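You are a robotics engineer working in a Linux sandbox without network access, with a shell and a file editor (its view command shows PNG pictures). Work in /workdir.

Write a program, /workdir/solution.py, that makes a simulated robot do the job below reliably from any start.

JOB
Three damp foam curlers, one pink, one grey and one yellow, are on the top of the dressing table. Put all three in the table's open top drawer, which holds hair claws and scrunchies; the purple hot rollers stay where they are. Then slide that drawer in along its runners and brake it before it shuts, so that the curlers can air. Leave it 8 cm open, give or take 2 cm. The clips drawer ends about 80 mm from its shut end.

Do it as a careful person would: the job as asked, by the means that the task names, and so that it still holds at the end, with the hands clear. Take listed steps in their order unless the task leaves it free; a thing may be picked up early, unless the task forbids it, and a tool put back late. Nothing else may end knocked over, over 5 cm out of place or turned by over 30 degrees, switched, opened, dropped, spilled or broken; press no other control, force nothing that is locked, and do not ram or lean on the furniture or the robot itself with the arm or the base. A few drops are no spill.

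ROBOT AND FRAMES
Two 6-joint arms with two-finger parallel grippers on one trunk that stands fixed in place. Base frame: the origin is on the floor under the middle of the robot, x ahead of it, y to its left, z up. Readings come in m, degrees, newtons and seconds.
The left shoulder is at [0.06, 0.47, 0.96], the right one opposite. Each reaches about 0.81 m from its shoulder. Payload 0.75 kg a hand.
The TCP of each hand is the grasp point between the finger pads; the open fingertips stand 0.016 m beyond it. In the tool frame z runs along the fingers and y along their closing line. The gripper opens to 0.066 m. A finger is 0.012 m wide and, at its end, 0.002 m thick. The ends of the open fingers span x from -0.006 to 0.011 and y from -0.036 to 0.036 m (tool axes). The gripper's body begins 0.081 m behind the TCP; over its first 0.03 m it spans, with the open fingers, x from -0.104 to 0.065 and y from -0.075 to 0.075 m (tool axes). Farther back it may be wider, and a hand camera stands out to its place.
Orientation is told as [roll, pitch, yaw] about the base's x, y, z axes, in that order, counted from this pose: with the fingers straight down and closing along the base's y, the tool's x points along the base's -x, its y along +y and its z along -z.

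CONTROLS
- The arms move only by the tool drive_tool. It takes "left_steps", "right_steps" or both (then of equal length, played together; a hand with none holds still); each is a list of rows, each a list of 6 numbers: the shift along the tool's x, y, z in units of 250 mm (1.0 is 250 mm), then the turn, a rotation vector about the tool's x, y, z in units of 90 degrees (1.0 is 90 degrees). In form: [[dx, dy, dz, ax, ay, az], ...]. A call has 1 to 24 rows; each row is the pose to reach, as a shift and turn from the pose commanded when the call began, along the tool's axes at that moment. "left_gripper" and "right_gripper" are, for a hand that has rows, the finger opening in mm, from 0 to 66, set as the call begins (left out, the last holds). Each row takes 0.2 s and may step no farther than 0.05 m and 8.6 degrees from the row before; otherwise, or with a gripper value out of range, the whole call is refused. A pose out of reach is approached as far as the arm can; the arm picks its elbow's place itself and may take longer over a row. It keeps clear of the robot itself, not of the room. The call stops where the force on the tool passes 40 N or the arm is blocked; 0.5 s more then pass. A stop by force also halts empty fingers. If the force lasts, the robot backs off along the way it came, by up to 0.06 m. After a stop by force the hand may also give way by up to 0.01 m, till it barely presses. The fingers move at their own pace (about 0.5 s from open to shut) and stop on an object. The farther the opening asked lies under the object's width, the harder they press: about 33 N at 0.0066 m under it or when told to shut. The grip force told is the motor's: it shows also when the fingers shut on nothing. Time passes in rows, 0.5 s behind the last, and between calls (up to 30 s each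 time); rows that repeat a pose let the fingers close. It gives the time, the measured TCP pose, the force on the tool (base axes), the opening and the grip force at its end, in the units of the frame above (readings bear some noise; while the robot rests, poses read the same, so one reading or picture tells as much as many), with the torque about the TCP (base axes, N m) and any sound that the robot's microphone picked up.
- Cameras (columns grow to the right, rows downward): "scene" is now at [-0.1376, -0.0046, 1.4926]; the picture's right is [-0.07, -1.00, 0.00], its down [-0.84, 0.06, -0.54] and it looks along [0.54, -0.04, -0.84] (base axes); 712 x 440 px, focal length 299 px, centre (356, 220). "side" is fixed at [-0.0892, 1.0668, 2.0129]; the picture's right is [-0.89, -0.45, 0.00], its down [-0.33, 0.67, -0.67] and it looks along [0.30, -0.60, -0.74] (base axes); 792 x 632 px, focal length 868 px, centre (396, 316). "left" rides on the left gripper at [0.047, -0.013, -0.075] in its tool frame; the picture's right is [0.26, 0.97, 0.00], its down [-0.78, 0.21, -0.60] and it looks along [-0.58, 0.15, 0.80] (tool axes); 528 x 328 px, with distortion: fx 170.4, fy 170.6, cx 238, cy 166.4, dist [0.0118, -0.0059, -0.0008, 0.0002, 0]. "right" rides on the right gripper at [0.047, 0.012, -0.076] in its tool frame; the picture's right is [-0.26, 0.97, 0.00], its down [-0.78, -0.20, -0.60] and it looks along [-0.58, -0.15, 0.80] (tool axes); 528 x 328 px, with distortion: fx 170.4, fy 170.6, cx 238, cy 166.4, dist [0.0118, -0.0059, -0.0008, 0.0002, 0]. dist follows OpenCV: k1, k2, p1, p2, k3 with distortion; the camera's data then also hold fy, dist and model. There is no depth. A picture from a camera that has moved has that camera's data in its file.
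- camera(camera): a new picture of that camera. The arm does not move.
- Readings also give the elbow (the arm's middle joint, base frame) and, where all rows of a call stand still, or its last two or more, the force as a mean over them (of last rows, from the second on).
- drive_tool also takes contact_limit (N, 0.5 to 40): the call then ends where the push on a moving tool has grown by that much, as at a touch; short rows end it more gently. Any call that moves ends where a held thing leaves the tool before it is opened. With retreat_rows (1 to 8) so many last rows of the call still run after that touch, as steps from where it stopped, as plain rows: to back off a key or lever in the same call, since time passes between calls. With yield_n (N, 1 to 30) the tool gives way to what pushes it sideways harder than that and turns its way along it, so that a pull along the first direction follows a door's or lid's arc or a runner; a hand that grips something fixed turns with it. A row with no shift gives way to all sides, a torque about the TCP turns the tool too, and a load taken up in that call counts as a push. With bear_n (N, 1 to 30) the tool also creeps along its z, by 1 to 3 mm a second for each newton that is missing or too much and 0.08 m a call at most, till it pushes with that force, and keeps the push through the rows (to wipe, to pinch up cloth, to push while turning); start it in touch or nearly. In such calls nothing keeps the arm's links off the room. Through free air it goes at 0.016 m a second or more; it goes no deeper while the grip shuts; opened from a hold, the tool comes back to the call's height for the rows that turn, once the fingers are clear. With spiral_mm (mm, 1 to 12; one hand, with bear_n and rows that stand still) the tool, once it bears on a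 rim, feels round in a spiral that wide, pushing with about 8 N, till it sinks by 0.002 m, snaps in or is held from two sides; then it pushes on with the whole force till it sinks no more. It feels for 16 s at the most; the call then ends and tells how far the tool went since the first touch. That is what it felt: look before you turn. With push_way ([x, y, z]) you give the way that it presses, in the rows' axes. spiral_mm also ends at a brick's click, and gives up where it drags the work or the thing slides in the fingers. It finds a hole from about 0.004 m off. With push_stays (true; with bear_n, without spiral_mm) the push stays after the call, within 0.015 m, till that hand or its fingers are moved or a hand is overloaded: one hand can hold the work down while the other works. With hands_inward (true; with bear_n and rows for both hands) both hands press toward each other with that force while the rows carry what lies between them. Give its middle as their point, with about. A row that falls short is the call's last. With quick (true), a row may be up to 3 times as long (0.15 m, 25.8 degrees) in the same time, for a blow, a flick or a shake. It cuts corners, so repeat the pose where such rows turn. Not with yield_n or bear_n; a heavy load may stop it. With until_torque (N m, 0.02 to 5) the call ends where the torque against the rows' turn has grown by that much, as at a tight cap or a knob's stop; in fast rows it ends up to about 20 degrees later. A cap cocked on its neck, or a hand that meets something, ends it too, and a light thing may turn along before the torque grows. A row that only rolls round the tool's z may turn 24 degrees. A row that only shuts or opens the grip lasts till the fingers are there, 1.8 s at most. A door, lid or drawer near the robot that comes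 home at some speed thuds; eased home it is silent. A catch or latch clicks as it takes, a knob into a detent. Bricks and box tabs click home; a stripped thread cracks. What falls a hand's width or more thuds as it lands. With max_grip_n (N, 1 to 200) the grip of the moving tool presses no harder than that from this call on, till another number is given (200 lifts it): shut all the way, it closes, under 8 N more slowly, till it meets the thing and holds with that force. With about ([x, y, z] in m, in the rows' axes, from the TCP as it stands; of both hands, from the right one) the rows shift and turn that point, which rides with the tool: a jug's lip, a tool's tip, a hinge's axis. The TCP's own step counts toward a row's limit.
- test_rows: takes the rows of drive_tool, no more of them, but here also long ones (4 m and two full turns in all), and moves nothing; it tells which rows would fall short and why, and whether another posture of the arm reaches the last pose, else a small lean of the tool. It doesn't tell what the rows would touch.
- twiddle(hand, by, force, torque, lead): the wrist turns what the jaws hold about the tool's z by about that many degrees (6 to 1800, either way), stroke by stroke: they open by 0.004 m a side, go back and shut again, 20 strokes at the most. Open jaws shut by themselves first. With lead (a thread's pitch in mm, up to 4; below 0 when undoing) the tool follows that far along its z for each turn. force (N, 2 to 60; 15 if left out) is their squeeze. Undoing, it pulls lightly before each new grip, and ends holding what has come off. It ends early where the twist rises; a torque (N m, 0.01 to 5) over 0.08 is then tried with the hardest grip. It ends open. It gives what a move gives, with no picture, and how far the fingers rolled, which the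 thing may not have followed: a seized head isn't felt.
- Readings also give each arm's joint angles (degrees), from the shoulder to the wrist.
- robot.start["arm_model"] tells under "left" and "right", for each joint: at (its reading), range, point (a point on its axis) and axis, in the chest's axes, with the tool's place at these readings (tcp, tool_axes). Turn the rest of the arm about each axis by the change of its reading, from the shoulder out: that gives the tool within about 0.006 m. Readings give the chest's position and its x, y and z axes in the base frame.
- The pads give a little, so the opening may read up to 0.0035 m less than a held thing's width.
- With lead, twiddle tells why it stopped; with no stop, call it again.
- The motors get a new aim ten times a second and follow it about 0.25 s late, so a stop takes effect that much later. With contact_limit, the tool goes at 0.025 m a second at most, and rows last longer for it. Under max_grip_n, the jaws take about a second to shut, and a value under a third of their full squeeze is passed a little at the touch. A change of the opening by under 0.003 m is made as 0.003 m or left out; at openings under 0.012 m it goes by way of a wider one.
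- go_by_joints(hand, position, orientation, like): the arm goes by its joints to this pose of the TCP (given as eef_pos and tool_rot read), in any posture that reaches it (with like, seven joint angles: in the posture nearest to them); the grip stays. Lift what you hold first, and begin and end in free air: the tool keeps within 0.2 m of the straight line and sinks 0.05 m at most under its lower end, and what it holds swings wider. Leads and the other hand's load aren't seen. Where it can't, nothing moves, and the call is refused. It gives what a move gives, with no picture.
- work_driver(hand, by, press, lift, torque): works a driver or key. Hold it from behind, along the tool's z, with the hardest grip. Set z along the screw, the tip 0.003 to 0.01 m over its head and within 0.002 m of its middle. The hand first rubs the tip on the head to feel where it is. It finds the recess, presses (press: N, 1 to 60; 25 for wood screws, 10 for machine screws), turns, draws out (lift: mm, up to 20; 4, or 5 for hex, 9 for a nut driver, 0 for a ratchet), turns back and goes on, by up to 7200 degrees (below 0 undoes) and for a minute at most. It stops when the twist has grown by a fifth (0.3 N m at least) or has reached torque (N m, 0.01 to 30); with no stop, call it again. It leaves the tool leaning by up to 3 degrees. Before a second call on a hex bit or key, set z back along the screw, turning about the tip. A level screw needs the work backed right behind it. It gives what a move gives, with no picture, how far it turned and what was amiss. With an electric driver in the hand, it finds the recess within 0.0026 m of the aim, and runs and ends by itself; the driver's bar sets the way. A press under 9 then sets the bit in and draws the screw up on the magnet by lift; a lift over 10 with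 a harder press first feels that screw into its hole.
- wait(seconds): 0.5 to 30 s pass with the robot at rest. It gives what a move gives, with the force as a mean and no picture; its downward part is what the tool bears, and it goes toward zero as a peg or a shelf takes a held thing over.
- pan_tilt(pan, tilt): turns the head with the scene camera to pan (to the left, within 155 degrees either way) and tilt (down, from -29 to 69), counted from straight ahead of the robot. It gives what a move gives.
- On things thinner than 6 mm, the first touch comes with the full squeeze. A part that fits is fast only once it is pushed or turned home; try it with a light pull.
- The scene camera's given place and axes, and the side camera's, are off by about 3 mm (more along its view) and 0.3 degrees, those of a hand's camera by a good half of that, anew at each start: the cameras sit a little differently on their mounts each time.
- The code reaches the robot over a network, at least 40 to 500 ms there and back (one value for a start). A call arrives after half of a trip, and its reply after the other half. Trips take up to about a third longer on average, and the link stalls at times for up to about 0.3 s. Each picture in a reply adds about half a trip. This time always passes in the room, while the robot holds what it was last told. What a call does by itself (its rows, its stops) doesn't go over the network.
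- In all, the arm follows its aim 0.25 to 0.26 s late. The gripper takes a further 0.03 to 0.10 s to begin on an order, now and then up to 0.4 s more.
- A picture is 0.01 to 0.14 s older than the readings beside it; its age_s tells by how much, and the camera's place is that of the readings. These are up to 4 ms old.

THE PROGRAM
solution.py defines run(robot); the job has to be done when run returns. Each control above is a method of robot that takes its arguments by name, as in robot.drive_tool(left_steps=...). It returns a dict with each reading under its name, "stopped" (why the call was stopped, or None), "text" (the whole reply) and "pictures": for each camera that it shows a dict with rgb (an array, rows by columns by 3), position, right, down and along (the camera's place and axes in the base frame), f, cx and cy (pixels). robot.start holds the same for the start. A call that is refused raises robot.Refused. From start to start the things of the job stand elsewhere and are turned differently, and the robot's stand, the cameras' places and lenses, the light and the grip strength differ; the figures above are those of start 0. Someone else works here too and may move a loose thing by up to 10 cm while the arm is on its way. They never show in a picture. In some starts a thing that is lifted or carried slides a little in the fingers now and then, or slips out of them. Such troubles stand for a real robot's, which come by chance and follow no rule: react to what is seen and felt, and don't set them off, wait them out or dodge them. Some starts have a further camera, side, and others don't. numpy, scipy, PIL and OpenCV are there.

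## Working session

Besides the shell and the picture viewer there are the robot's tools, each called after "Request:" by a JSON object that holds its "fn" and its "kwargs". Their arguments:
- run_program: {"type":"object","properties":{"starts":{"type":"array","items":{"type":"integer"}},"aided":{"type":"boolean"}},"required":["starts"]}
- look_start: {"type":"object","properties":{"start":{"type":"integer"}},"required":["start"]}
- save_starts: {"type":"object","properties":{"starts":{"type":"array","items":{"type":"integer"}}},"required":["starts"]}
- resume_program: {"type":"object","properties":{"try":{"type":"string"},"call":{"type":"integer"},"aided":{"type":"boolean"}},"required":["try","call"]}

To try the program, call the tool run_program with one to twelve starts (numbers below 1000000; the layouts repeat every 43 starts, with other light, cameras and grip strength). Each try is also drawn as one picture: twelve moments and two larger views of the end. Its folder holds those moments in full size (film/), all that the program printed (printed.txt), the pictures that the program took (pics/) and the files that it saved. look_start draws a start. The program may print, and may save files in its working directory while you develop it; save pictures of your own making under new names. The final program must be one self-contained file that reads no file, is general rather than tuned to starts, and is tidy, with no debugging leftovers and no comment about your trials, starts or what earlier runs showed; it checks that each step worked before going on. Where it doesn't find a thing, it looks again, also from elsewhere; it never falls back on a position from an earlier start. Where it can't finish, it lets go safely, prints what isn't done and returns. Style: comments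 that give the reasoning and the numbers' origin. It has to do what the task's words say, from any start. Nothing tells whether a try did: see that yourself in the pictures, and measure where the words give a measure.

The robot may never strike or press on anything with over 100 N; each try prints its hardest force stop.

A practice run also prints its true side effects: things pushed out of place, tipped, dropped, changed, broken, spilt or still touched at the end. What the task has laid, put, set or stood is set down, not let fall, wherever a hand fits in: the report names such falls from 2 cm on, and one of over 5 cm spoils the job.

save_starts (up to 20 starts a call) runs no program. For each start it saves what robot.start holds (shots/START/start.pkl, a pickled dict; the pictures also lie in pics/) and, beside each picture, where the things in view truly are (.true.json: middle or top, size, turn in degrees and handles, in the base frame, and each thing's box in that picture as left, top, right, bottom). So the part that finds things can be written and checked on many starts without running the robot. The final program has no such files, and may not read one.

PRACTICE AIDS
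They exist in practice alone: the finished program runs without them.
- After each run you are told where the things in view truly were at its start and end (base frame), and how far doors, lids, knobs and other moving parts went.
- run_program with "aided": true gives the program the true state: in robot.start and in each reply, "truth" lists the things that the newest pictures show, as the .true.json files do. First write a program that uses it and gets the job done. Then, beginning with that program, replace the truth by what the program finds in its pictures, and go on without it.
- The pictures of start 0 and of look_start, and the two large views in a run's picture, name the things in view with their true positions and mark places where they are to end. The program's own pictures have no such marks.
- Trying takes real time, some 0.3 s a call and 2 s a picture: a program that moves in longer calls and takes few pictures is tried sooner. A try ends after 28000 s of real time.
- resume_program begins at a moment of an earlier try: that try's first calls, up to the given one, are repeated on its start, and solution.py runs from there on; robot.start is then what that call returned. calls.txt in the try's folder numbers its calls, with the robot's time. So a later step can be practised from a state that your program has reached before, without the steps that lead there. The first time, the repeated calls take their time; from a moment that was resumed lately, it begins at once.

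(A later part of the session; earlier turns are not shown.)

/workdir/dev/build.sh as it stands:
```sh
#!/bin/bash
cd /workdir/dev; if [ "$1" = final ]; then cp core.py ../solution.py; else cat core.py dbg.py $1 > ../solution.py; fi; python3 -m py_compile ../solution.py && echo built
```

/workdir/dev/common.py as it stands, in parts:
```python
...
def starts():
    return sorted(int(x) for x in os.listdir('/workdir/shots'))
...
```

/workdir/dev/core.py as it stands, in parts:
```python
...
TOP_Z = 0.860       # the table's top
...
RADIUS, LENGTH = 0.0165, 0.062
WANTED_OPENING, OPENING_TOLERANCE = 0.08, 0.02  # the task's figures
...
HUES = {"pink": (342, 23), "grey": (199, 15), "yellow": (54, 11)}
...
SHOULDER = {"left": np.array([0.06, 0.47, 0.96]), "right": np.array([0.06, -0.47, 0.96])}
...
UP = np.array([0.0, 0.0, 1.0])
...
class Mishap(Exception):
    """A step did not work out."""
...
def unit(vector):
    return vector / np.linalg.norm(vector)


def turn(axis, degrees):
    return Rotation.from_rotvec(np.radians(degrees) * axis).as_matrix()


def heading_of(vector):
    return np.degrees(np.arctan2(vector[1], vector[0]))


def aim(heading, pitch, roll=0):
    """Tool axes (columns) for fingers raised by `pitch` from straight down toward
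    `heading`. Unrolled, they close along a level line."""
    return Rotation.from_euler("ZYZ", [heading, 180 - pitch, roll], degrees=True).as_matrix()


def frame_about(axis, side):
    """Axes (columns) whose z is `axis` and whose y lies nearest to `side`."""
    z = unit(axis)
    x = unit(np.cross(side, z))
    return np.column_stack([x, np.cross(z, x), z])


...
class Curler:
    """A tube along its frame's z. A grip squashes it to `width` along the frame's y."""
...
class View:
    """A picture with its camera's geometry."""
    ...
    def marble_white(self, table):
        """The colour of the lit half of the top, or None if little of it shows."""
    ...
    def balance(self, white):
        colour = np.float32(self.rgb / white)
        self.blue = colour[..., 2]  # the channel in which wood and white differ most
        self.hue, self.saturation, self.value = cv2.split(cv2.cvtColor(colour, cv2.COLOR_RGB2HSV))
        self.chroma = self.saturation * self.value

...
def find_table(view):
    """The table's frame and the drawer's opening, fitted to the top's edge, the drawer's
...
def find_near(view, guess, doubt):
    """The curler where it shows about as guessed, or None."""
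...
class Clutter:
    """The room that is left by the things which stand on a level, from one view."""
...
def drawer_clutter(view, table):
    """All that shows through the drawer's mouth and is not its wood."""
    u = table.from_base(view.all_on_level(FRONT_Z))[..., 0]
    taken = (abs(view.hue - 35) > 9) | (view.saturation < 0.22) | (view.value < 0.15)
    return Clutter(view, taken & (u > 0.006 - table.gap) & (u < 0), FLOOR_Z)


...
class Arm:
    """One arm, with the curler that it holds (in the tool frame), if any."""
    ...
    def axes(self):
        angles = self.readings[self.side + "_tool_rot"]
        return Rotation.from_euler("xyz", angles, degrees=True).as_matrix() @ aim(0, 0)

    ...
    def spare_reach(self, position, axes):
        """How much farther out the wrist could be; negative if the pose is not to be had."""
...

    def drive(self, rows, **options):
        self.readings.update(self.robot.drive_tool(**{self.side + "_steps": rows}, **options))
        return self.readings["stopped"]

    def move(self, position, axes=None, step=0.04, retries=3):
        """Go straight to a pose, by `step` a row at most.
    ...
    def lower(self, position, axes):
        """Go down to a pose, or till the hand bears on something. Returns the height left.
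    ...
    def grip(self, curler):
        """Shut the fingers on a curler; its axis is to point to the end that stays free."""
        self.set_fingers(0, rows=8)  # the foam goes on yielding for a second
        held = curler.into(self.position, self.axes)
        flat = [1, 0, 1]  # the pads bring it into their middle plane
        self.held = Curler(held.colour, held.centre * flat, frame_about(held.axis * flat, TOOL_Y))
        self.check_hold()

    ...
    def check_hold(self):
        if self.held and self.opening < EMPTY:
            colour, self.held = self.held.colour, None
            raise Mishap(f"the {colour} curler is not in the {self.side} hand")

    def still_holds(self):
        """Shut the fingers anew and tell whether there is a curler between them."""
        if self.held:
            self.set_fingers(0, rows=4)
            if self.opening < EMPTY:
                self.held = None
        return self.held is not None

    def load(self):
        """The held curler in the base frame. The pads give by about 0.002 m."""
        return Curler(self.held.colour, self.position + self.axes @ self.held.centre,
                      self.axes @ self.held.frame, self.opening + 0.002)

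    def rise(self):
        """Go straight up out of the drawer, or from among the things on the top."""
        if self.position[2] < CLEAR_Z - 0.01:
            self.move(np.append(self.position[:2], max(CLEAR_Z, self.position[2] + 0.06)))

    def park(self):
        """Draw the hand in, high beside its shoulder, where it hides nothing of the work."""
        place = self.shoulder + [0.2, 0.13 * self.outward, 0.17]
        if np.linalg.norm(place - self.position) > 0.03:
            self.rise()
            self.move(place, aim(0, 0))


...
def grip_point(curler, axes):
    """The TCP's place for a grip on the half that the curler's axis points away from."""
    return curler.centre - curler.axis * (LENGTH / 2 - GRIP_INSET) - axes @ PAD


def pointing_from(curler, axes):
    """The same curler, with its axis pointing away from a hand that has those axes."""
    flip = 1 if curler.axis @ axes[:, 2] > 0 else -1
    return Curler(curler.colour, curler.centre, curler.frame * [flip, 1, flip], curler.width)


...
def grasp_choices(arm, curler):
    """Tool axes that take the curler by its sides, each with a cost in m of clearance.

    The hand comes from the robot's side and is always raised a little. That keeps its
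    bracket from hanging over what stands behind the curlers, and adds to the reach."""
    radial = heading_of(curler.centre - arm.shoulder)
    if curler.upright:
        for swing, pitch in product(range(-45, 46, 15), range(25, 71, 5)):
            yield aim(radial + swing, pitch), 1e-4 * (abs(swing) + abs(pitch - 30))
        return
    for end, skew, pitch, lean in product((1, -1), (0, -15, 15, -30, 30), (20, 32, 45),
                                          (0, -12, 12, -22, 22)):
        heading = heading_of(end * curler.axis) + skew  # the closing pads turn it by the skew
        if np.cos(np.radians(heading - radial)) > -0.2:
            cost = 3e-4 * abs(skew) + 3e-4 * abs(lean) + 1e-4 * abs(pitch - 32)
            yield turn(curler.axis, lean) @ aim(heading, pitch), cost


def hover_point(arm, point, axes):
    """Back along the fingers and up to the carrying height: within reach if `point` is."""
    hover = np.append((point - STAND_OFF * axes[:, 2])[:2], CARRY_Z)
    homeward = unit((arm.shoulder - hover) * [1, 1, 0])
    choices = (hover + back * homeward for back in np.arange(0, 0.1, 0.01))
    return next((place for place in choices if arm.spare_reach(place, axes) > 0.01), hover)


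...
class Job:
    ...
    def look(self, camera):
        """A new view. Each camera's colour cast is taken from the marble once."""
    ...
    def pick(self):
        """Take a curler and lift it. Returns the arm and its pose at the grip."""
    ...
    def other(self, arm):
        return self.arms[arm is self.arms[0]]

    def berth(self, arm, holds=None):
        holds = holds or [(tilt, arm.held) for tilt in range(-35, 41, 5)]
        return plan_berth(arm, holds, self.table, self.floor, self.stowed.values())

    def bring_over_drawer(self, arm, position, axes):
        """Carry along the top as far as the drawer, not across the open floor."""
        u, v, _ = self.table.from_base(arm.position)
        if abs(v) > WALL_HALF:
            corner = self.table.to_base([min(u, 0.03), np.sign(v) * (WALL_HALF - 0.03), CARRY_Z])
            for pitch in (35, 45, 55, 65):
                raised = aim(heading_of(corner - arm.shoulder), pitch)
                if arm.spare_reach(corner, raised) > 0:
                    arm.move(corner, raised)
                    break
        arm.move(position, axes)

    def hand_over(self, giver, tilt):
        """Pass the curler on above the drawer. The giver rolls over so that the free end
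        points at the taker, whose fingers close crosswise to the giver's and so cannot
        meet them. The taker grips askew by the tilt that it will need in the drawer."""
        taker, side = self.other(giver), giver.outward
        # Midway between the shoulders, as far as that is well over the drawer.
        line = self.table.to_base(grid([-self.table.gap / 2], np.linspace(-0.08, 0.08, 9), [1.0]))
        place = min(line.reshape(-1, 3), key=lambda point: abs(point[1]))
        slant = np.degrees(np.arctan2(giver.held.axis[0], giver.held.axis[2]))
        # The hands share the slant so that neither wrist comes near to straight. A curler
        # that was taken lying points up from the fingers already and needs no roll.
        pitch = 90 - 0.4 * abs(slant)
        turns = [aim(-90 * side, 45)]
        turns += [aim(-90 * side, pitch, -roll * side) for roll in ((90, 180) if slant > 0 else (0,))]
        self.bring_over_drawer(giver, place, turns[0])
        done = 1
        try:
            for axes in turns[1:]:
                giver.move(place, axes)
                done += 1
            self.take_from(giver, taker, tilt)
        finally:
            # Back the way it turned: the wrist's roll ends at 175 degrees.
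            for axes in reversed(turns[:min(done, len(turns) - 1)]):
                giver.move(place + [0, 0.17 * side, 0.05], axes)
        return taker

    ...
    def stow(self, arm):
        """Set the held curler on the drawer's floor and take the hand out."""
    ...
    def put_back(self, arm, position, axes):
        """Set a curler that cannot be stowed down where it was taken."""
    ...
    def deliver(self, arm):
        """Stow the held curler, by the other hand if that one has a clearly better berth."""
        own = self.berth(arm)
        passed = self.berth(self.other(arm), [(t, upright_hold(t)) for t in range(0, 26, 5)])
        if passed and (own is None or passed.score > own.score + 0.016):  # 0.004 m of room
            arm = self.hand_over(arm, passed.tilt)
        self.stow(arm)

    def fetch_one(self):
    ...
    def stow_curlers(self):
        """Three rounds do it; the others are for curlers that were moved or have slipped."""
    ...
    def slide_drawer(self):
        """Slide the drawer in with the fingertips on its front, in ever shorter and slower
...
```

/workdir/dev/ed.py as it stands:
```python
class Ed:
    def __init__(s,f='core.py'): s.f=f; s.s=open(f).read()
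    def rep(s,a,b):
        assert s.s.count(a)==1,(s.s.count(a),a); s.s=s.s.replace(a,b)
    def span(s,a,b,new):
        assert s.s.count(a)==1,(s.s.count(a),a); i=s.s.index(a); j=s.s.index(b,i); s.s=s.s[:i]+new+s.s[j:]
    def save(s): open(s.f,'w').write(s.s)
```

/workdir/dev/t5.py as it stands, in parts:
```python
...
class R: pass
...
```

```bash
cd /workdir/runs; awk '/DROPPED/{n++} n==2' 014_start4/trace.txt | cut -c1-170 | grep -v "lower<\|plan_berth\|\[pic" | tail -42; echo; grep -h "hand_over<\|bring_over_drawer<hand" 014_start4/trace.txt | cut -c1-150 | head -7
```

```text
     find_near pink [189.8 310.7 863.1] tilt 87 m 0.95 tool [ -0.3 -14.   15.7] [-57.3 -55. ] 
306.8 l close_in<pick at [172 342 878] err [  6.4 -12.2  15.5] 2deg F [ 23 -12   2] op 0.0655 q [ 24  48  60  36  34 -76] 
     find_near pink [187.9 307.  863. ] tilt 87 m 0.96 tool [-16.9   1.8  37.9] [-57.8 -55.8] 
307.9 l close_in<pick at [185 338 881] err [ 4.1  2.3 -6.4] 1deg F [-23  10   2] op 0.0658 q [ 24  50  55  32  35 -74] 
     find_near pink [188.7 308.6 861.7] tilt 87 m 0.97 tool [-10.1  -9.9  33.3] [-58.5 -54.6] 
309.1 l close_in<pick at [196 326 878] err [-4.7  7.7 -7.4] 1deg F [-22  11   5] op 0.0661 q [ 24  54  49  32  36 -72] 
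     find_near pink [190.2 310.4 862.8] tilt 87 m 0.95 tool [ -2.  -14.3  17.9] [-57.9 -54.8] 
310.2 l close_in<pick at [197 323 878] err [-7.   6.  -4.2] 1deg F [-21  13  10] op 0.0655 q [ 25  54  49  32  35 -71] 
     find_near pink [190.5 310.6 862.9] tilt 87 m 0.96 tool [ -0.1 -14.3  15.8] [-56.8 -53.4] 
311.2 l fingers (0.066,) 0.0655 0.0483 0.0 
313.0 l pick<_pk at [152 370 979] err [ 18.4 -18.1  33. ] 4deg F [21 -9 -1] op 0.0658 q [ 22  36  62  28  46 -68] 
317.6 l park<survey at [-168  854 1131] err [ 8.1  3.3 -1.8] 3deg F [ -5  -5 -10] op 0.0658 q [-37 -22  98   2 103 -36] 
     find_table (array([ 511.3, -227.7]), 6.2, 0.2122) 
     find_resting pink [202.5 313.5 876.4] tilt 90 m 0.96 
     plan_grasp left pink pitch 47 swing -22 open 0.066 score -5.9 
     plan_grasp None 
323.3 l approach<pick at [ 171  392 1013] err [10.1  0.3 -0.2] 2deg F [-21   8  -5] op 0.0658 q [ 20  35  57  28  50 -69] 
324.5 l approach<pick at [172 381 949] err [-6.2  2.9 -1.1] 1deg F [4 0 6] op 0.0658 q [ 20  38  65  37  39 -80] 
     find_resting pink [187.4 311.5 859.4] tilt 88 m 0.97 tool [  7.8 -30.7 110.4] [-56.6 -50.5] 
326.1 l close_in<pick at [168 359 894] err [ 4.8 -4.3  1.7] 1deg F [-19   9   1] op 0.0658 q [ 22  44  64  38  35 -80] 
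     find_near pink [187.2 305.9 862. ] tilt 87 m 0.96 tool [-19.   -3.3  62.1] [-56.4 -51.3] 
327.6 l close_in<pick at [184 332 881] err [0.1 1.3 1.4] 0deg F [-24  10   1] op 0.0658 q [ 24  51  54  34  36 -75] 
     find_near pink [189.7 308.8 863.1] tilt 88 m 0.97 tool [-6.1 -6.  29.4] [-56.9 -51.2] 
328.9 l close_in<pick at [194 325 878] err [-5.1  4.7 -6.7] 1deg F [-26  12   6] op 0.0661 q [ 24  54  49  33  36 -74] 
     find_near pink [188.6 312.7 863.9] tilt 88 m 0.88 tool [ -0.1 -12.8  15.4] [-61.2 -60.4] 
329.8 l close_in<pick at [194 324 878] err [-7.1  3.9 -3.8] 1deg F [-24  12   9] op 0.0658 q [ 24  54  48  33  37 -73] 
     find_near pink [188.6 313.2 863.8] tilt 88 m 0.89 tool [  0.3 -12.9  14.7] [-61.3 -60.8] 
331.3 l close_in<pick at [174 345 878] err [  6.4 -10.6  16.1] 1deg F [ 22 -12   0] op 0.0655 q [ 23  48  60  38  35 -79] 
     find_near pink [188.1 306.2 862.7] tilt 88 m 0.97 tool [-18.5  -0.2  39.9] [-57.2 -53.9] 
332.5 l close_in<pick at [184 339 879] err [ 6.5  1.3 -6.8] 1deg F [-22  10   0] op 0.0658 q [ 24  51  55  33  36 -76] 
     find_near pink [189.3 308.  862.2] tilt 87 m 0.97 tool [-12.9  -8.   33.2] [-58.2 -52.4] 
333.9 l close_in<pick at [196 325 878] err [-4.9  7.7 -6.7] 1deg F [-26  16   7] op 0.0658 q [ 24  55  47  32  37 -72] 
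     find_near pink [190.6 310.3 862.9] tilt 87 m 0.96 tool [ -1.3 -14.2  17.3] [-57.3 -52.6] 
334.9 l close_in<pick at [197 323 878] err [-7.   5.8 -3.9] 1deg F [-17  10   8] op 0.0655 q [ 24  55  47  33  37 -73] 
     find_near pink [190.3 310.8 863. ] tilt 87 m 0.92 tool [  0.  -14.2  15.5] [-55.9 -52.5] 
341.6 l fingers (0,) 0.021 0.0483 8.2 
343.2 l pick<_pk at [182 329 900] err [ 29.3 -15.1  25.2] 3deg F [11 -5 -5] op 0.0203 q [ 25  52  47  28  44 -67] 
344.8 l pick<_pk at [ 158  382 1027] err [-5.   4.8 -4.2] 1deg F [ 24 -10   2] op 0.0203 q [ 21  32  60  30  48 -70] 
347.6 l bring_over_drawer<hand_over at [  27  178 1038] err [-11.1  -1.2 -14.3] 2deg F [-15  18  -4] op 0.0203 q [48 44 37 -1 52  1] 
350.1 l bring_over_drawer<hand_over at [ -49  113 1016] err [ 15.1  36.8 -38.6] 14deg F [-5  4  2] op 0.0203 q [ 52  59  13  17  65 -25] 
352.1 l hand_over<deliver at [ -83   74 1007] err [-8.7  7.9  1.5] 6deg F [ 21 -28   7] op 0.0203 q [ 50  68   5  44  60 -46] row 5 (left hand): the force on the tool pas
352.9 l hand_over<deliver at [-82  76 983] err [-75.    8.2 168.6] 16deg F [ 11 -15   8] op 0.0203 q [ 50  68   8  44  61 -46] row 2 (left hand): the force on the tool pa

47.4 l bring_over_drawer<hand_over at [  30  180 1025] err [-2.2  1.9 -5.5] 1deg F [-19  23  -7] op 0.0 q [48 44 39  0 51  0] 
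90.4 l bring_over_drawer<hand_over at [  14  182 1037] err [ -8.7   2.2 -15.5] 1deg F [0 2 2] op 0.022 q [49 40 44  0 49  0] 
92.0 l bring_over_drawer<hand_over at [ -61  108 1013] err [ 13.   26.3 -31.7] 12deg F [-7  6  0] op 0.0217 q [ 52  58  13  18  65 -26] 
95.4 l hand_over<deliver at [-86  81 968] err [-3.5 31.3  5.9] 2deg F [ 19 -22  -6] op 0.0217 q [50 51 52 81 38 -1] 
99.5 l hand_over<deliver at [-92  79 997] err [-2.5  1.6  0.9] 0deg F [ 6 -6 -6] op 0.0217 q [51 49 52 81 38 89] 
122.0 l hand_over<deliver at [ -71  252 1054] err [-0.5 -3.9 -5. ] 1deg F [ 14 -12  -1] op 0.0661 q [ 36  20  92  90  51 -18] 
125.6 l hand_over<deliver at [ -75  253 1056] err [-1.7 -3.5 -7.2] 0deg F [-6  8 -5] op 0.0661 q [ 41  22  70  37  59 -59] 
```

```bash
cd /workdir/dev && cat t5.py && python3 - <<'E'
from ed import Ed
e=Ed()
e.span('''def pick_point(curler, axes):''','''def hand_spheres''','''def shortfall(curler, axes):
    """How far the TCP has to stay above the grip point, because the open fingertips would
    else meet the table beside a lying curler."""
    return 0 if curler.upright else max(-(TIP_CORNERS @ axes[2]).min() - RADIUS + 0.002, 0)


def pick_point(curler, axes):
    return grip_point(pointing_from(curler, axes), axes) + shortfall(curler, axes) * UP


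''')
e.rep('''PAD = np.array([0.002, 0.0, 0.0])  # the middle of the pads' width, from the TCP
''','''PAD = np.array([0.002, 0.0, 0.0])  # the middle of the pads' width, from the TCP
TIP_CORNERS = np.array(list(product((-0.006, 0.011), (-0.036, 0.036), [0.016])))
''')
e.save()
E
cat > fake.py <<'E'
# kinematic dry run of the whole job on all layouts
from common import *
import core,sys,kin
from core import *
np.set_printoptions(precision=0,suppress=True,linewidth=200)
class Fake:
    class Refused(Exception): pass
    def __init__(s,d): s.start=d; s.r=dict(d); s.Q=[]
    def drive_tool(s,**k):
        side='left' if 'left_steps' in k else 'right'; a=Arm(s,s.r,side); p,R=a.position,a.axes
        f=sys._getframe(1)
        while f.f_code.co_name in('drive','move','rise','lower'): f=f.f_back
        for row in np.array(k[side+'_steps']):
            P=p+R@row[:3]*.25; A=R@Rotation.from_rotvec(row[3:]*90,degrees=True).as_matrix()
            s.Q.append((side,f.f_code.co_name,kin.ik(a.shoulder,P,A)))
        s.r[side+'_eef_pos']=P; s.r[side+'_tool_rot']=Rotation.from_matrix(A@aim(0,0).T).as_euler('xyz',degrees=True)
        if side+'_gripper' in k: s.r[side+'_opening']=max(k[side+'_gripper']/1000,.02)
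        s.r['stopped']=None; return s.r
def dry(s,lying=None):
    d,th=load(s); rb=Fake(d); j=Job(rb)
    v=View(d['pictures']['scene']); t=find_table(v)
    if t is None: return None
    w=v.marble_white(t)
    if w is not None: v.balance(w)
    C={c:Curler(c,np.array(x['centre']),np.eye(3)) for c,x in zip(HUES,[x for x in th if x['name']=='foam curler'])}
    if lying is not None:
        for c in C.values(): c.centre[2]=TOP_Z+RADIUS; c.frame=frame_about(turn(UP,lying.uniform(0,180))[:,0],UP)
    j.table=t; j.top=Clutter(v,np.zeros(v.hue.shape,bool),TOP_Z); j.floor=drawer_clutter(v,t)
    def survey():
        for a in j.arms: a.park()
        j.waiting={c:k for c,k in C.items() if c not in j.stowed}
    j.survey=survey; j.look=lambda c:None
    core.find_resting=lambda v,c,*a:C[c]; core.find_near=lambda v,g,d:g
    j.measure_opening=lambda:True
    try: j.stow_curlers(); j.slide_drawer()
    except Mishap as m: print(s,m,[(round(np.linalg.norm(c.centre[:2]-[.06,.47]),2),round((heading_of(c.axis)-heading_of(c.centre-SHOULDER['left']))%180)) for c in j.waiting.values()])
    bad={}
    for side,w,q in rb.Q:
        for n,x,lim in (('span',q[6],593),('flex',-abs(q[4]),-10),('q4',abs(q[3]),150),('q6',abs(q[5]),160),('q2',q[1],68),('q5',q[4],123)):
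            if x>lim: bad[side[0],w,n]=max(bad.get((side[0],w,n),-99),int(x))
    return bad
if __name__=='__main__':
    rng=np.random.default_rng(int(sys.argv[1])) if sys.argv[1:] else None
    for s in starts():
        b=dry(s,rng)
        if b or b is None: print(s,b and {':'.join(k):v for k,v in b.items()})
E
time python3 fake.py
```

```text
# offline: plans from the start pictures
from common import *
from core import *
import time
np.set_printoptions(precision=0,suppress=True,linewidth=200)
class R: pass
for s in starts():
    d,th=load(s); r=R(); r.start=d; j=Job(r); v=View(d['pictures']['scene']); j.table=t=find_table(v); v.balance(v.marble_white(t)); t0=time.time()
    C=[np.array(x['centre']) for x in th if x['name']=='foam curler']; out=''
    for col in HUES:
        c=find_resting(v,col,TOP_Z,j.on_top,j.HEAD_SLACK)
        if c: j.waiting[col]=c; out+=' %s%s e%.0f m%.2f'%(col[0],'' if c.upright else 'LYING',min(np.linalg.norm(c.centre-x) for x in C)*1000,c.match)
    t1=time.time(); j.top=top_clutter(v,t,j.waiting.values()); j.floor=drawer_clutter(v,t)
    if j.waiting: g=j.choose_grasp(); out+=' | %s p%.0f s%.0f'%(g.arm.side[0],np.degrees(np.arccos(-g.axes[2,2])),g.score*1000)
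    t2=time.time(); a=j.arms[0]; a.held=upright_hold(30)
    for b in (j.berth(a),j.berth(j.arms[1],[(k,upright_hold(k)) for k in range(0,26,5)])): out+=' | '+('-' if b is None else 'v%.0f t%d r%.0f'%(t.from_base(b.position)[1]*1000,b.tilt,b.score*1000))
    print(s,out,'%.1f %.1f %.1f'%(t1-t0,t2-t1,time.time()-t2) if s<3 else '')
4 {'l:bring_over_drawer:span': 628, 'l:hand_over:span': 628}
11 {'l:bring_over_drawer:span': 596, 'l:hand_over:span': 595}
14 {'r:bring_over_drawer:span': 602}
25 {'l:bring_over_drawer:span': 606, 'l:hand_over:span': 606}
27 {'l:bring_over_drawer:span': 593, 'l:hand_over:span': 593}
29 {'l:bring_over_drawer:span': 594}
real	1m34.042s
user	1m33.814s
sys	0m0.352s
```

```bash
cd /workdir/dev && python3 - <<'E'
from ed import Ed
e=Ed()
e.rep('''    def drive(self, rows, **options):''','''    def raised(self, position, heading):
        """Tool axes for that place, raised toward `heading` as far as the reach asks."""
        return max((aim(heading, pitch) for pitch in range(40, 76, 5)),
                   key=lambda axes: min(self.spare_reach(position, axes), 0.02))

    def drive(self, rows, **options):''')
e.span('''            for pitch in (35, 45, 55, 65):''','''        arm.move(position, axes)

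    def hand_over''','''            arm.move(corner, arm.raised(corner, heading_of(corner - arm.shoulder)))
''')
e.rep('np.linspace(-0.08, 0.08, 9), [1.0]))','np.linspace(-0.1, 0.1, 11), [1.0]))')
e.rep('''        turns = [aim(-90 * side, 45)]
        turns += [aim(-90 * side, pitch, -roll * side) for roll in ((90, 180) if slant > 0 else (0,))]
''','''        rolls = (90, 180) if slant > 0 else (0,)
        turns = [giver.raised(place, -90 * side)]
        turns += [aim(-90 * side, pitch, -roll * side) for roll in rolls]
''')
e.span('''    for end, skew, pitch, lean in product(''','''def hover_point''','''    for end, skew, pitch, lean in product((1, -1), range(-45, 46, 15), (20, 32, 45, 58),
                                          (0, -10, 10)):
        heading = heading_of(end * curler.axis) + skew  # the closing pads turn it by the skew
        if np.cos(np.radians(heading - radial)) > -0.2:
            cost = 8e-6 * skew ** 2 + 6e-4 * abs(lean) + 1e-4 * abs(pitch - 32)
            yield turn(turn(UP, heading)[:, 0], lean) @ aim(heading, pitch), cost


''')
e.save()
E
(python3 fake.py > v/f0.txt &  python3 fake.py 1 > v/f1.txt & python3 fake.py 2 > v/f2.txt; wait); head -50 v/f[012].txt | sed 's/np.float64//g'; nproc
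```

```text
==> v/f0.txt <==
14 {'r:bring_over_drawer:span': 602}

==> v/f1.txt <==
4 {'l:close_in:span': 595, 'l:set_fingers:span': 595, 'l:pick:span': 594}
14 {'r:bring_over_drawer:span': 600}

==> v/f2.txt <==
Looking again: no curler on the top is within reach.
Looking again: no curler on the top is within reach.
Looking again: no curler on the top is within reach.
Looking again: no curler on the top is within reach.
Looking again: no curler on the top is within reach.
Looking again: no curler on the top is within reach.
Looking again: no curler on the top is within reach.
8 {'r:bring_over_drawer:span': 595}
Looking again: no curler on the top is within reach.
Looking again: no curler on the top is within reach.
Looking again: no curler on the top is within reach.
Looking again: no curler on the top is within reach.
Looking again: no curler on the top is within reach.
Looking again: no curler on the top is within reach.
Looking again: no curler on the top is within reach.
13 {'l:close_in:span': 593, 'l:set_fingers:span': 593}
14 {'r:bring_over_drawer:span': 601}
2
```

```bash
cd /workdir/dev && python3 - <<'E'
import fake
from fake import *
F=fake.Fake; keep=[]
class G(F):
    def __init__(s,d): F.__init__(s,d); keep.append(s)
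fake.Fake=G
dry(14)
Q=[(w,q) for s,w,q in keep[0].Q if s=='right']
i=int(np.argmax([q[6] for w,q in Q]))
for w,q in Q[max(i-16,0):i+8:2]: print(w,q)
E
```

```text
set_fingers [ 31.  33.  73.  72.  55.  -4. 521.]
set_fingers [ 31.  33.  73.  72.  55.  -4. 521.]
bring_over_drawer [ 31.  34.  70.  68.  58.  -3. 528.]
bring_over_drawer [ 31.  35.  64.  60.  63.  -3. 542.]
bring_over_drawer [ 31.  38.  57.  51.  70.  -5. 558.]
bring_over_drawer [ 31.  40.  48.  42.  79.  -8. 576.]
bring_over_drawer [ 33.  44.  37.  32.  88. -13. 591.]
bring_over_drawer [ 35.  47.  28.  22.  96. -21. 600.]
bring_over_drawer [ 38.  48.  24.  13. 100. -30. 602.]
bring_over_drawer [ 40.  45.  29.   4.  98. -39. 599.]
bring_over_drawer [ 42.  41.  35.  -2.  94. -46. 593.]
bring_over_drawer [ 43.  38.  42.  -8.  90. -51. 585.]
```

```bash
cd /workdir/dev && python3 - <<'E'
from ed import Ed
e=Ed()
e.span('''        axes = self.axes if axes is None else axes
        shift =''','''    def lower(''','''        axes = self.axes if axes is None else axes
        shift = position - self.position
        twist = Rotation.from_matrix(self.axes.T @ axes).as_rotvec(degrees=True)
        last_span = np.linalg.norm(self.wrist(position, axes))
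        # A turning hand swings the wrist outward: keep the elbow from straightening on the way.
        longest = np.clip(max(self.span, last_span), 0.58, 0.6)

        def pose_at(share):
            place = self.position + share * shift
            turned = self.axes @ Rotation.from_rotvec(share * twist, degrees=True).as_matrix()
            wrist = self.wrist(place, turned)
            return place - unit(wrist) * max(np.linalg.norm(wrist) - longest, 0), turned

        # Easing in and out makes the middle rows 1.3 times as long as the mean.
        count = int(1.3 * max(np.linalg.norm(shift) / step, np.linalg.norm(twist) / 8.3)) + 1
        if count > 24:
            self.move(*pose_at(0.5), step)
            self.move(position, axes, step)
            return
        time = np.arange(1, count + 1) / count
        stopped = self.drive([
            [*(pose_at(share)[0] - self.position) @ self.axes / 0.25, *share * twist / 90]
            for share in time - 0.3 * np.sin(2 * np.pi * time) / (2 * np.pi)])
        self.check_hold()
        if stopped:
            # As a nearly straight arm draws in, its friction alone can read as 40 N. It is
            # past that once the wrist is within 0.57 m, and sooner at a brisk pace.
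            if not (retries and "force" in stopped and self.span > max(0.57, last_span - 0.005)):
                raise Mishap(f"the {self.side} arm was {stopped}")
            self.move(position, axes, retries=retries - 1)

''')
e.rep('''    def wrist(self, position, axes):''','''    @property
    def span(self):
        return np.linalg.norm(self.wrist(self.position, self.axes))

    def wrist(self, position, axes):''')
e.rep('''        self.readings.update(self.robot.drive_tool(**{self.side + "_steps": rows}, **options))
''','''        steps = {self.side + "_steps": np.asarray(rows).tolist()}
        self.readings.update(self.robot.drive_tool(**steps, **options))
''')
e.rep('self.drive([[0.0] * 6] * rows, max','self.drive(np.zeros((rows, 6)), max')
e.span('''        # A joint that reverses sticks''','''    def pick(self)''','''        # A joint that reverses sticks for up to 0.03 m, so a miss that one nudge does
        # not nearly cure gets a new run-up.
        for back, leeway in 2 * [(0.055, 0), (0.02, 0), (0, 1), (0, 1.7)]:
            arm.move(point_on(curler, axes) - back * axes[:, 2], axes, step=0.02)
            seen = find_near(self.look(arm.side), curler, doubt)
            if seen is None or np.linalg.norm(seen.centre - curler.centre) > 0.025:
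                raise Mishap(f"the {curler.colour} curler is not before the {arm.side} hand")
            curler = seen
            miss = (point_on(curler, axes) - arm.position) @ frame_about(curler.axis, axes[:, 1])
            if np.all(abs(miss) < leeway * tolerance):
                arm.grip(pointing_from(curler, axes))
                return
        raise Mishap(f"the {arm.side} hand does not get round the {curler.colour} curler")

''')
e.span('''    def fetch_one(self):''','''    def stow_curlers''','''    def fetch_one(self):
        picker, origin = self.pick()
        try:
            self.deliver(picker)
        except Mishap as mishap:
            holder = next((arm for arm in self.arms if arm.still_holds()), None)
            if holder is None:
                raise
            print(f"Trying another way: {mishap}.")
            self.other(holder).park()
            holder.rise()
            if holder is picker and self.berth(holder) is None:
                self.put_back(picker, *origin)
            else:
                self.stow(holder)

''')
e.rep('if rest < OPENING_TOLERANCE / 4:','if rest < OPENING_TOLERANCE / 6:')
e.save()
E
python3 fake.py; ./build.sh; python3 -c "print([(s,s%43) for s in (47,49,56,66,68,75,45,48,51,59,60,61)])"
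```

```text
built
[(47, 4), (49, 6), (56, 13), (66, 23), (68, 25), (75, 32), (45, 2), (48, 5), (51, 8), (59, 16), (60, 17), (61, 18)]
```

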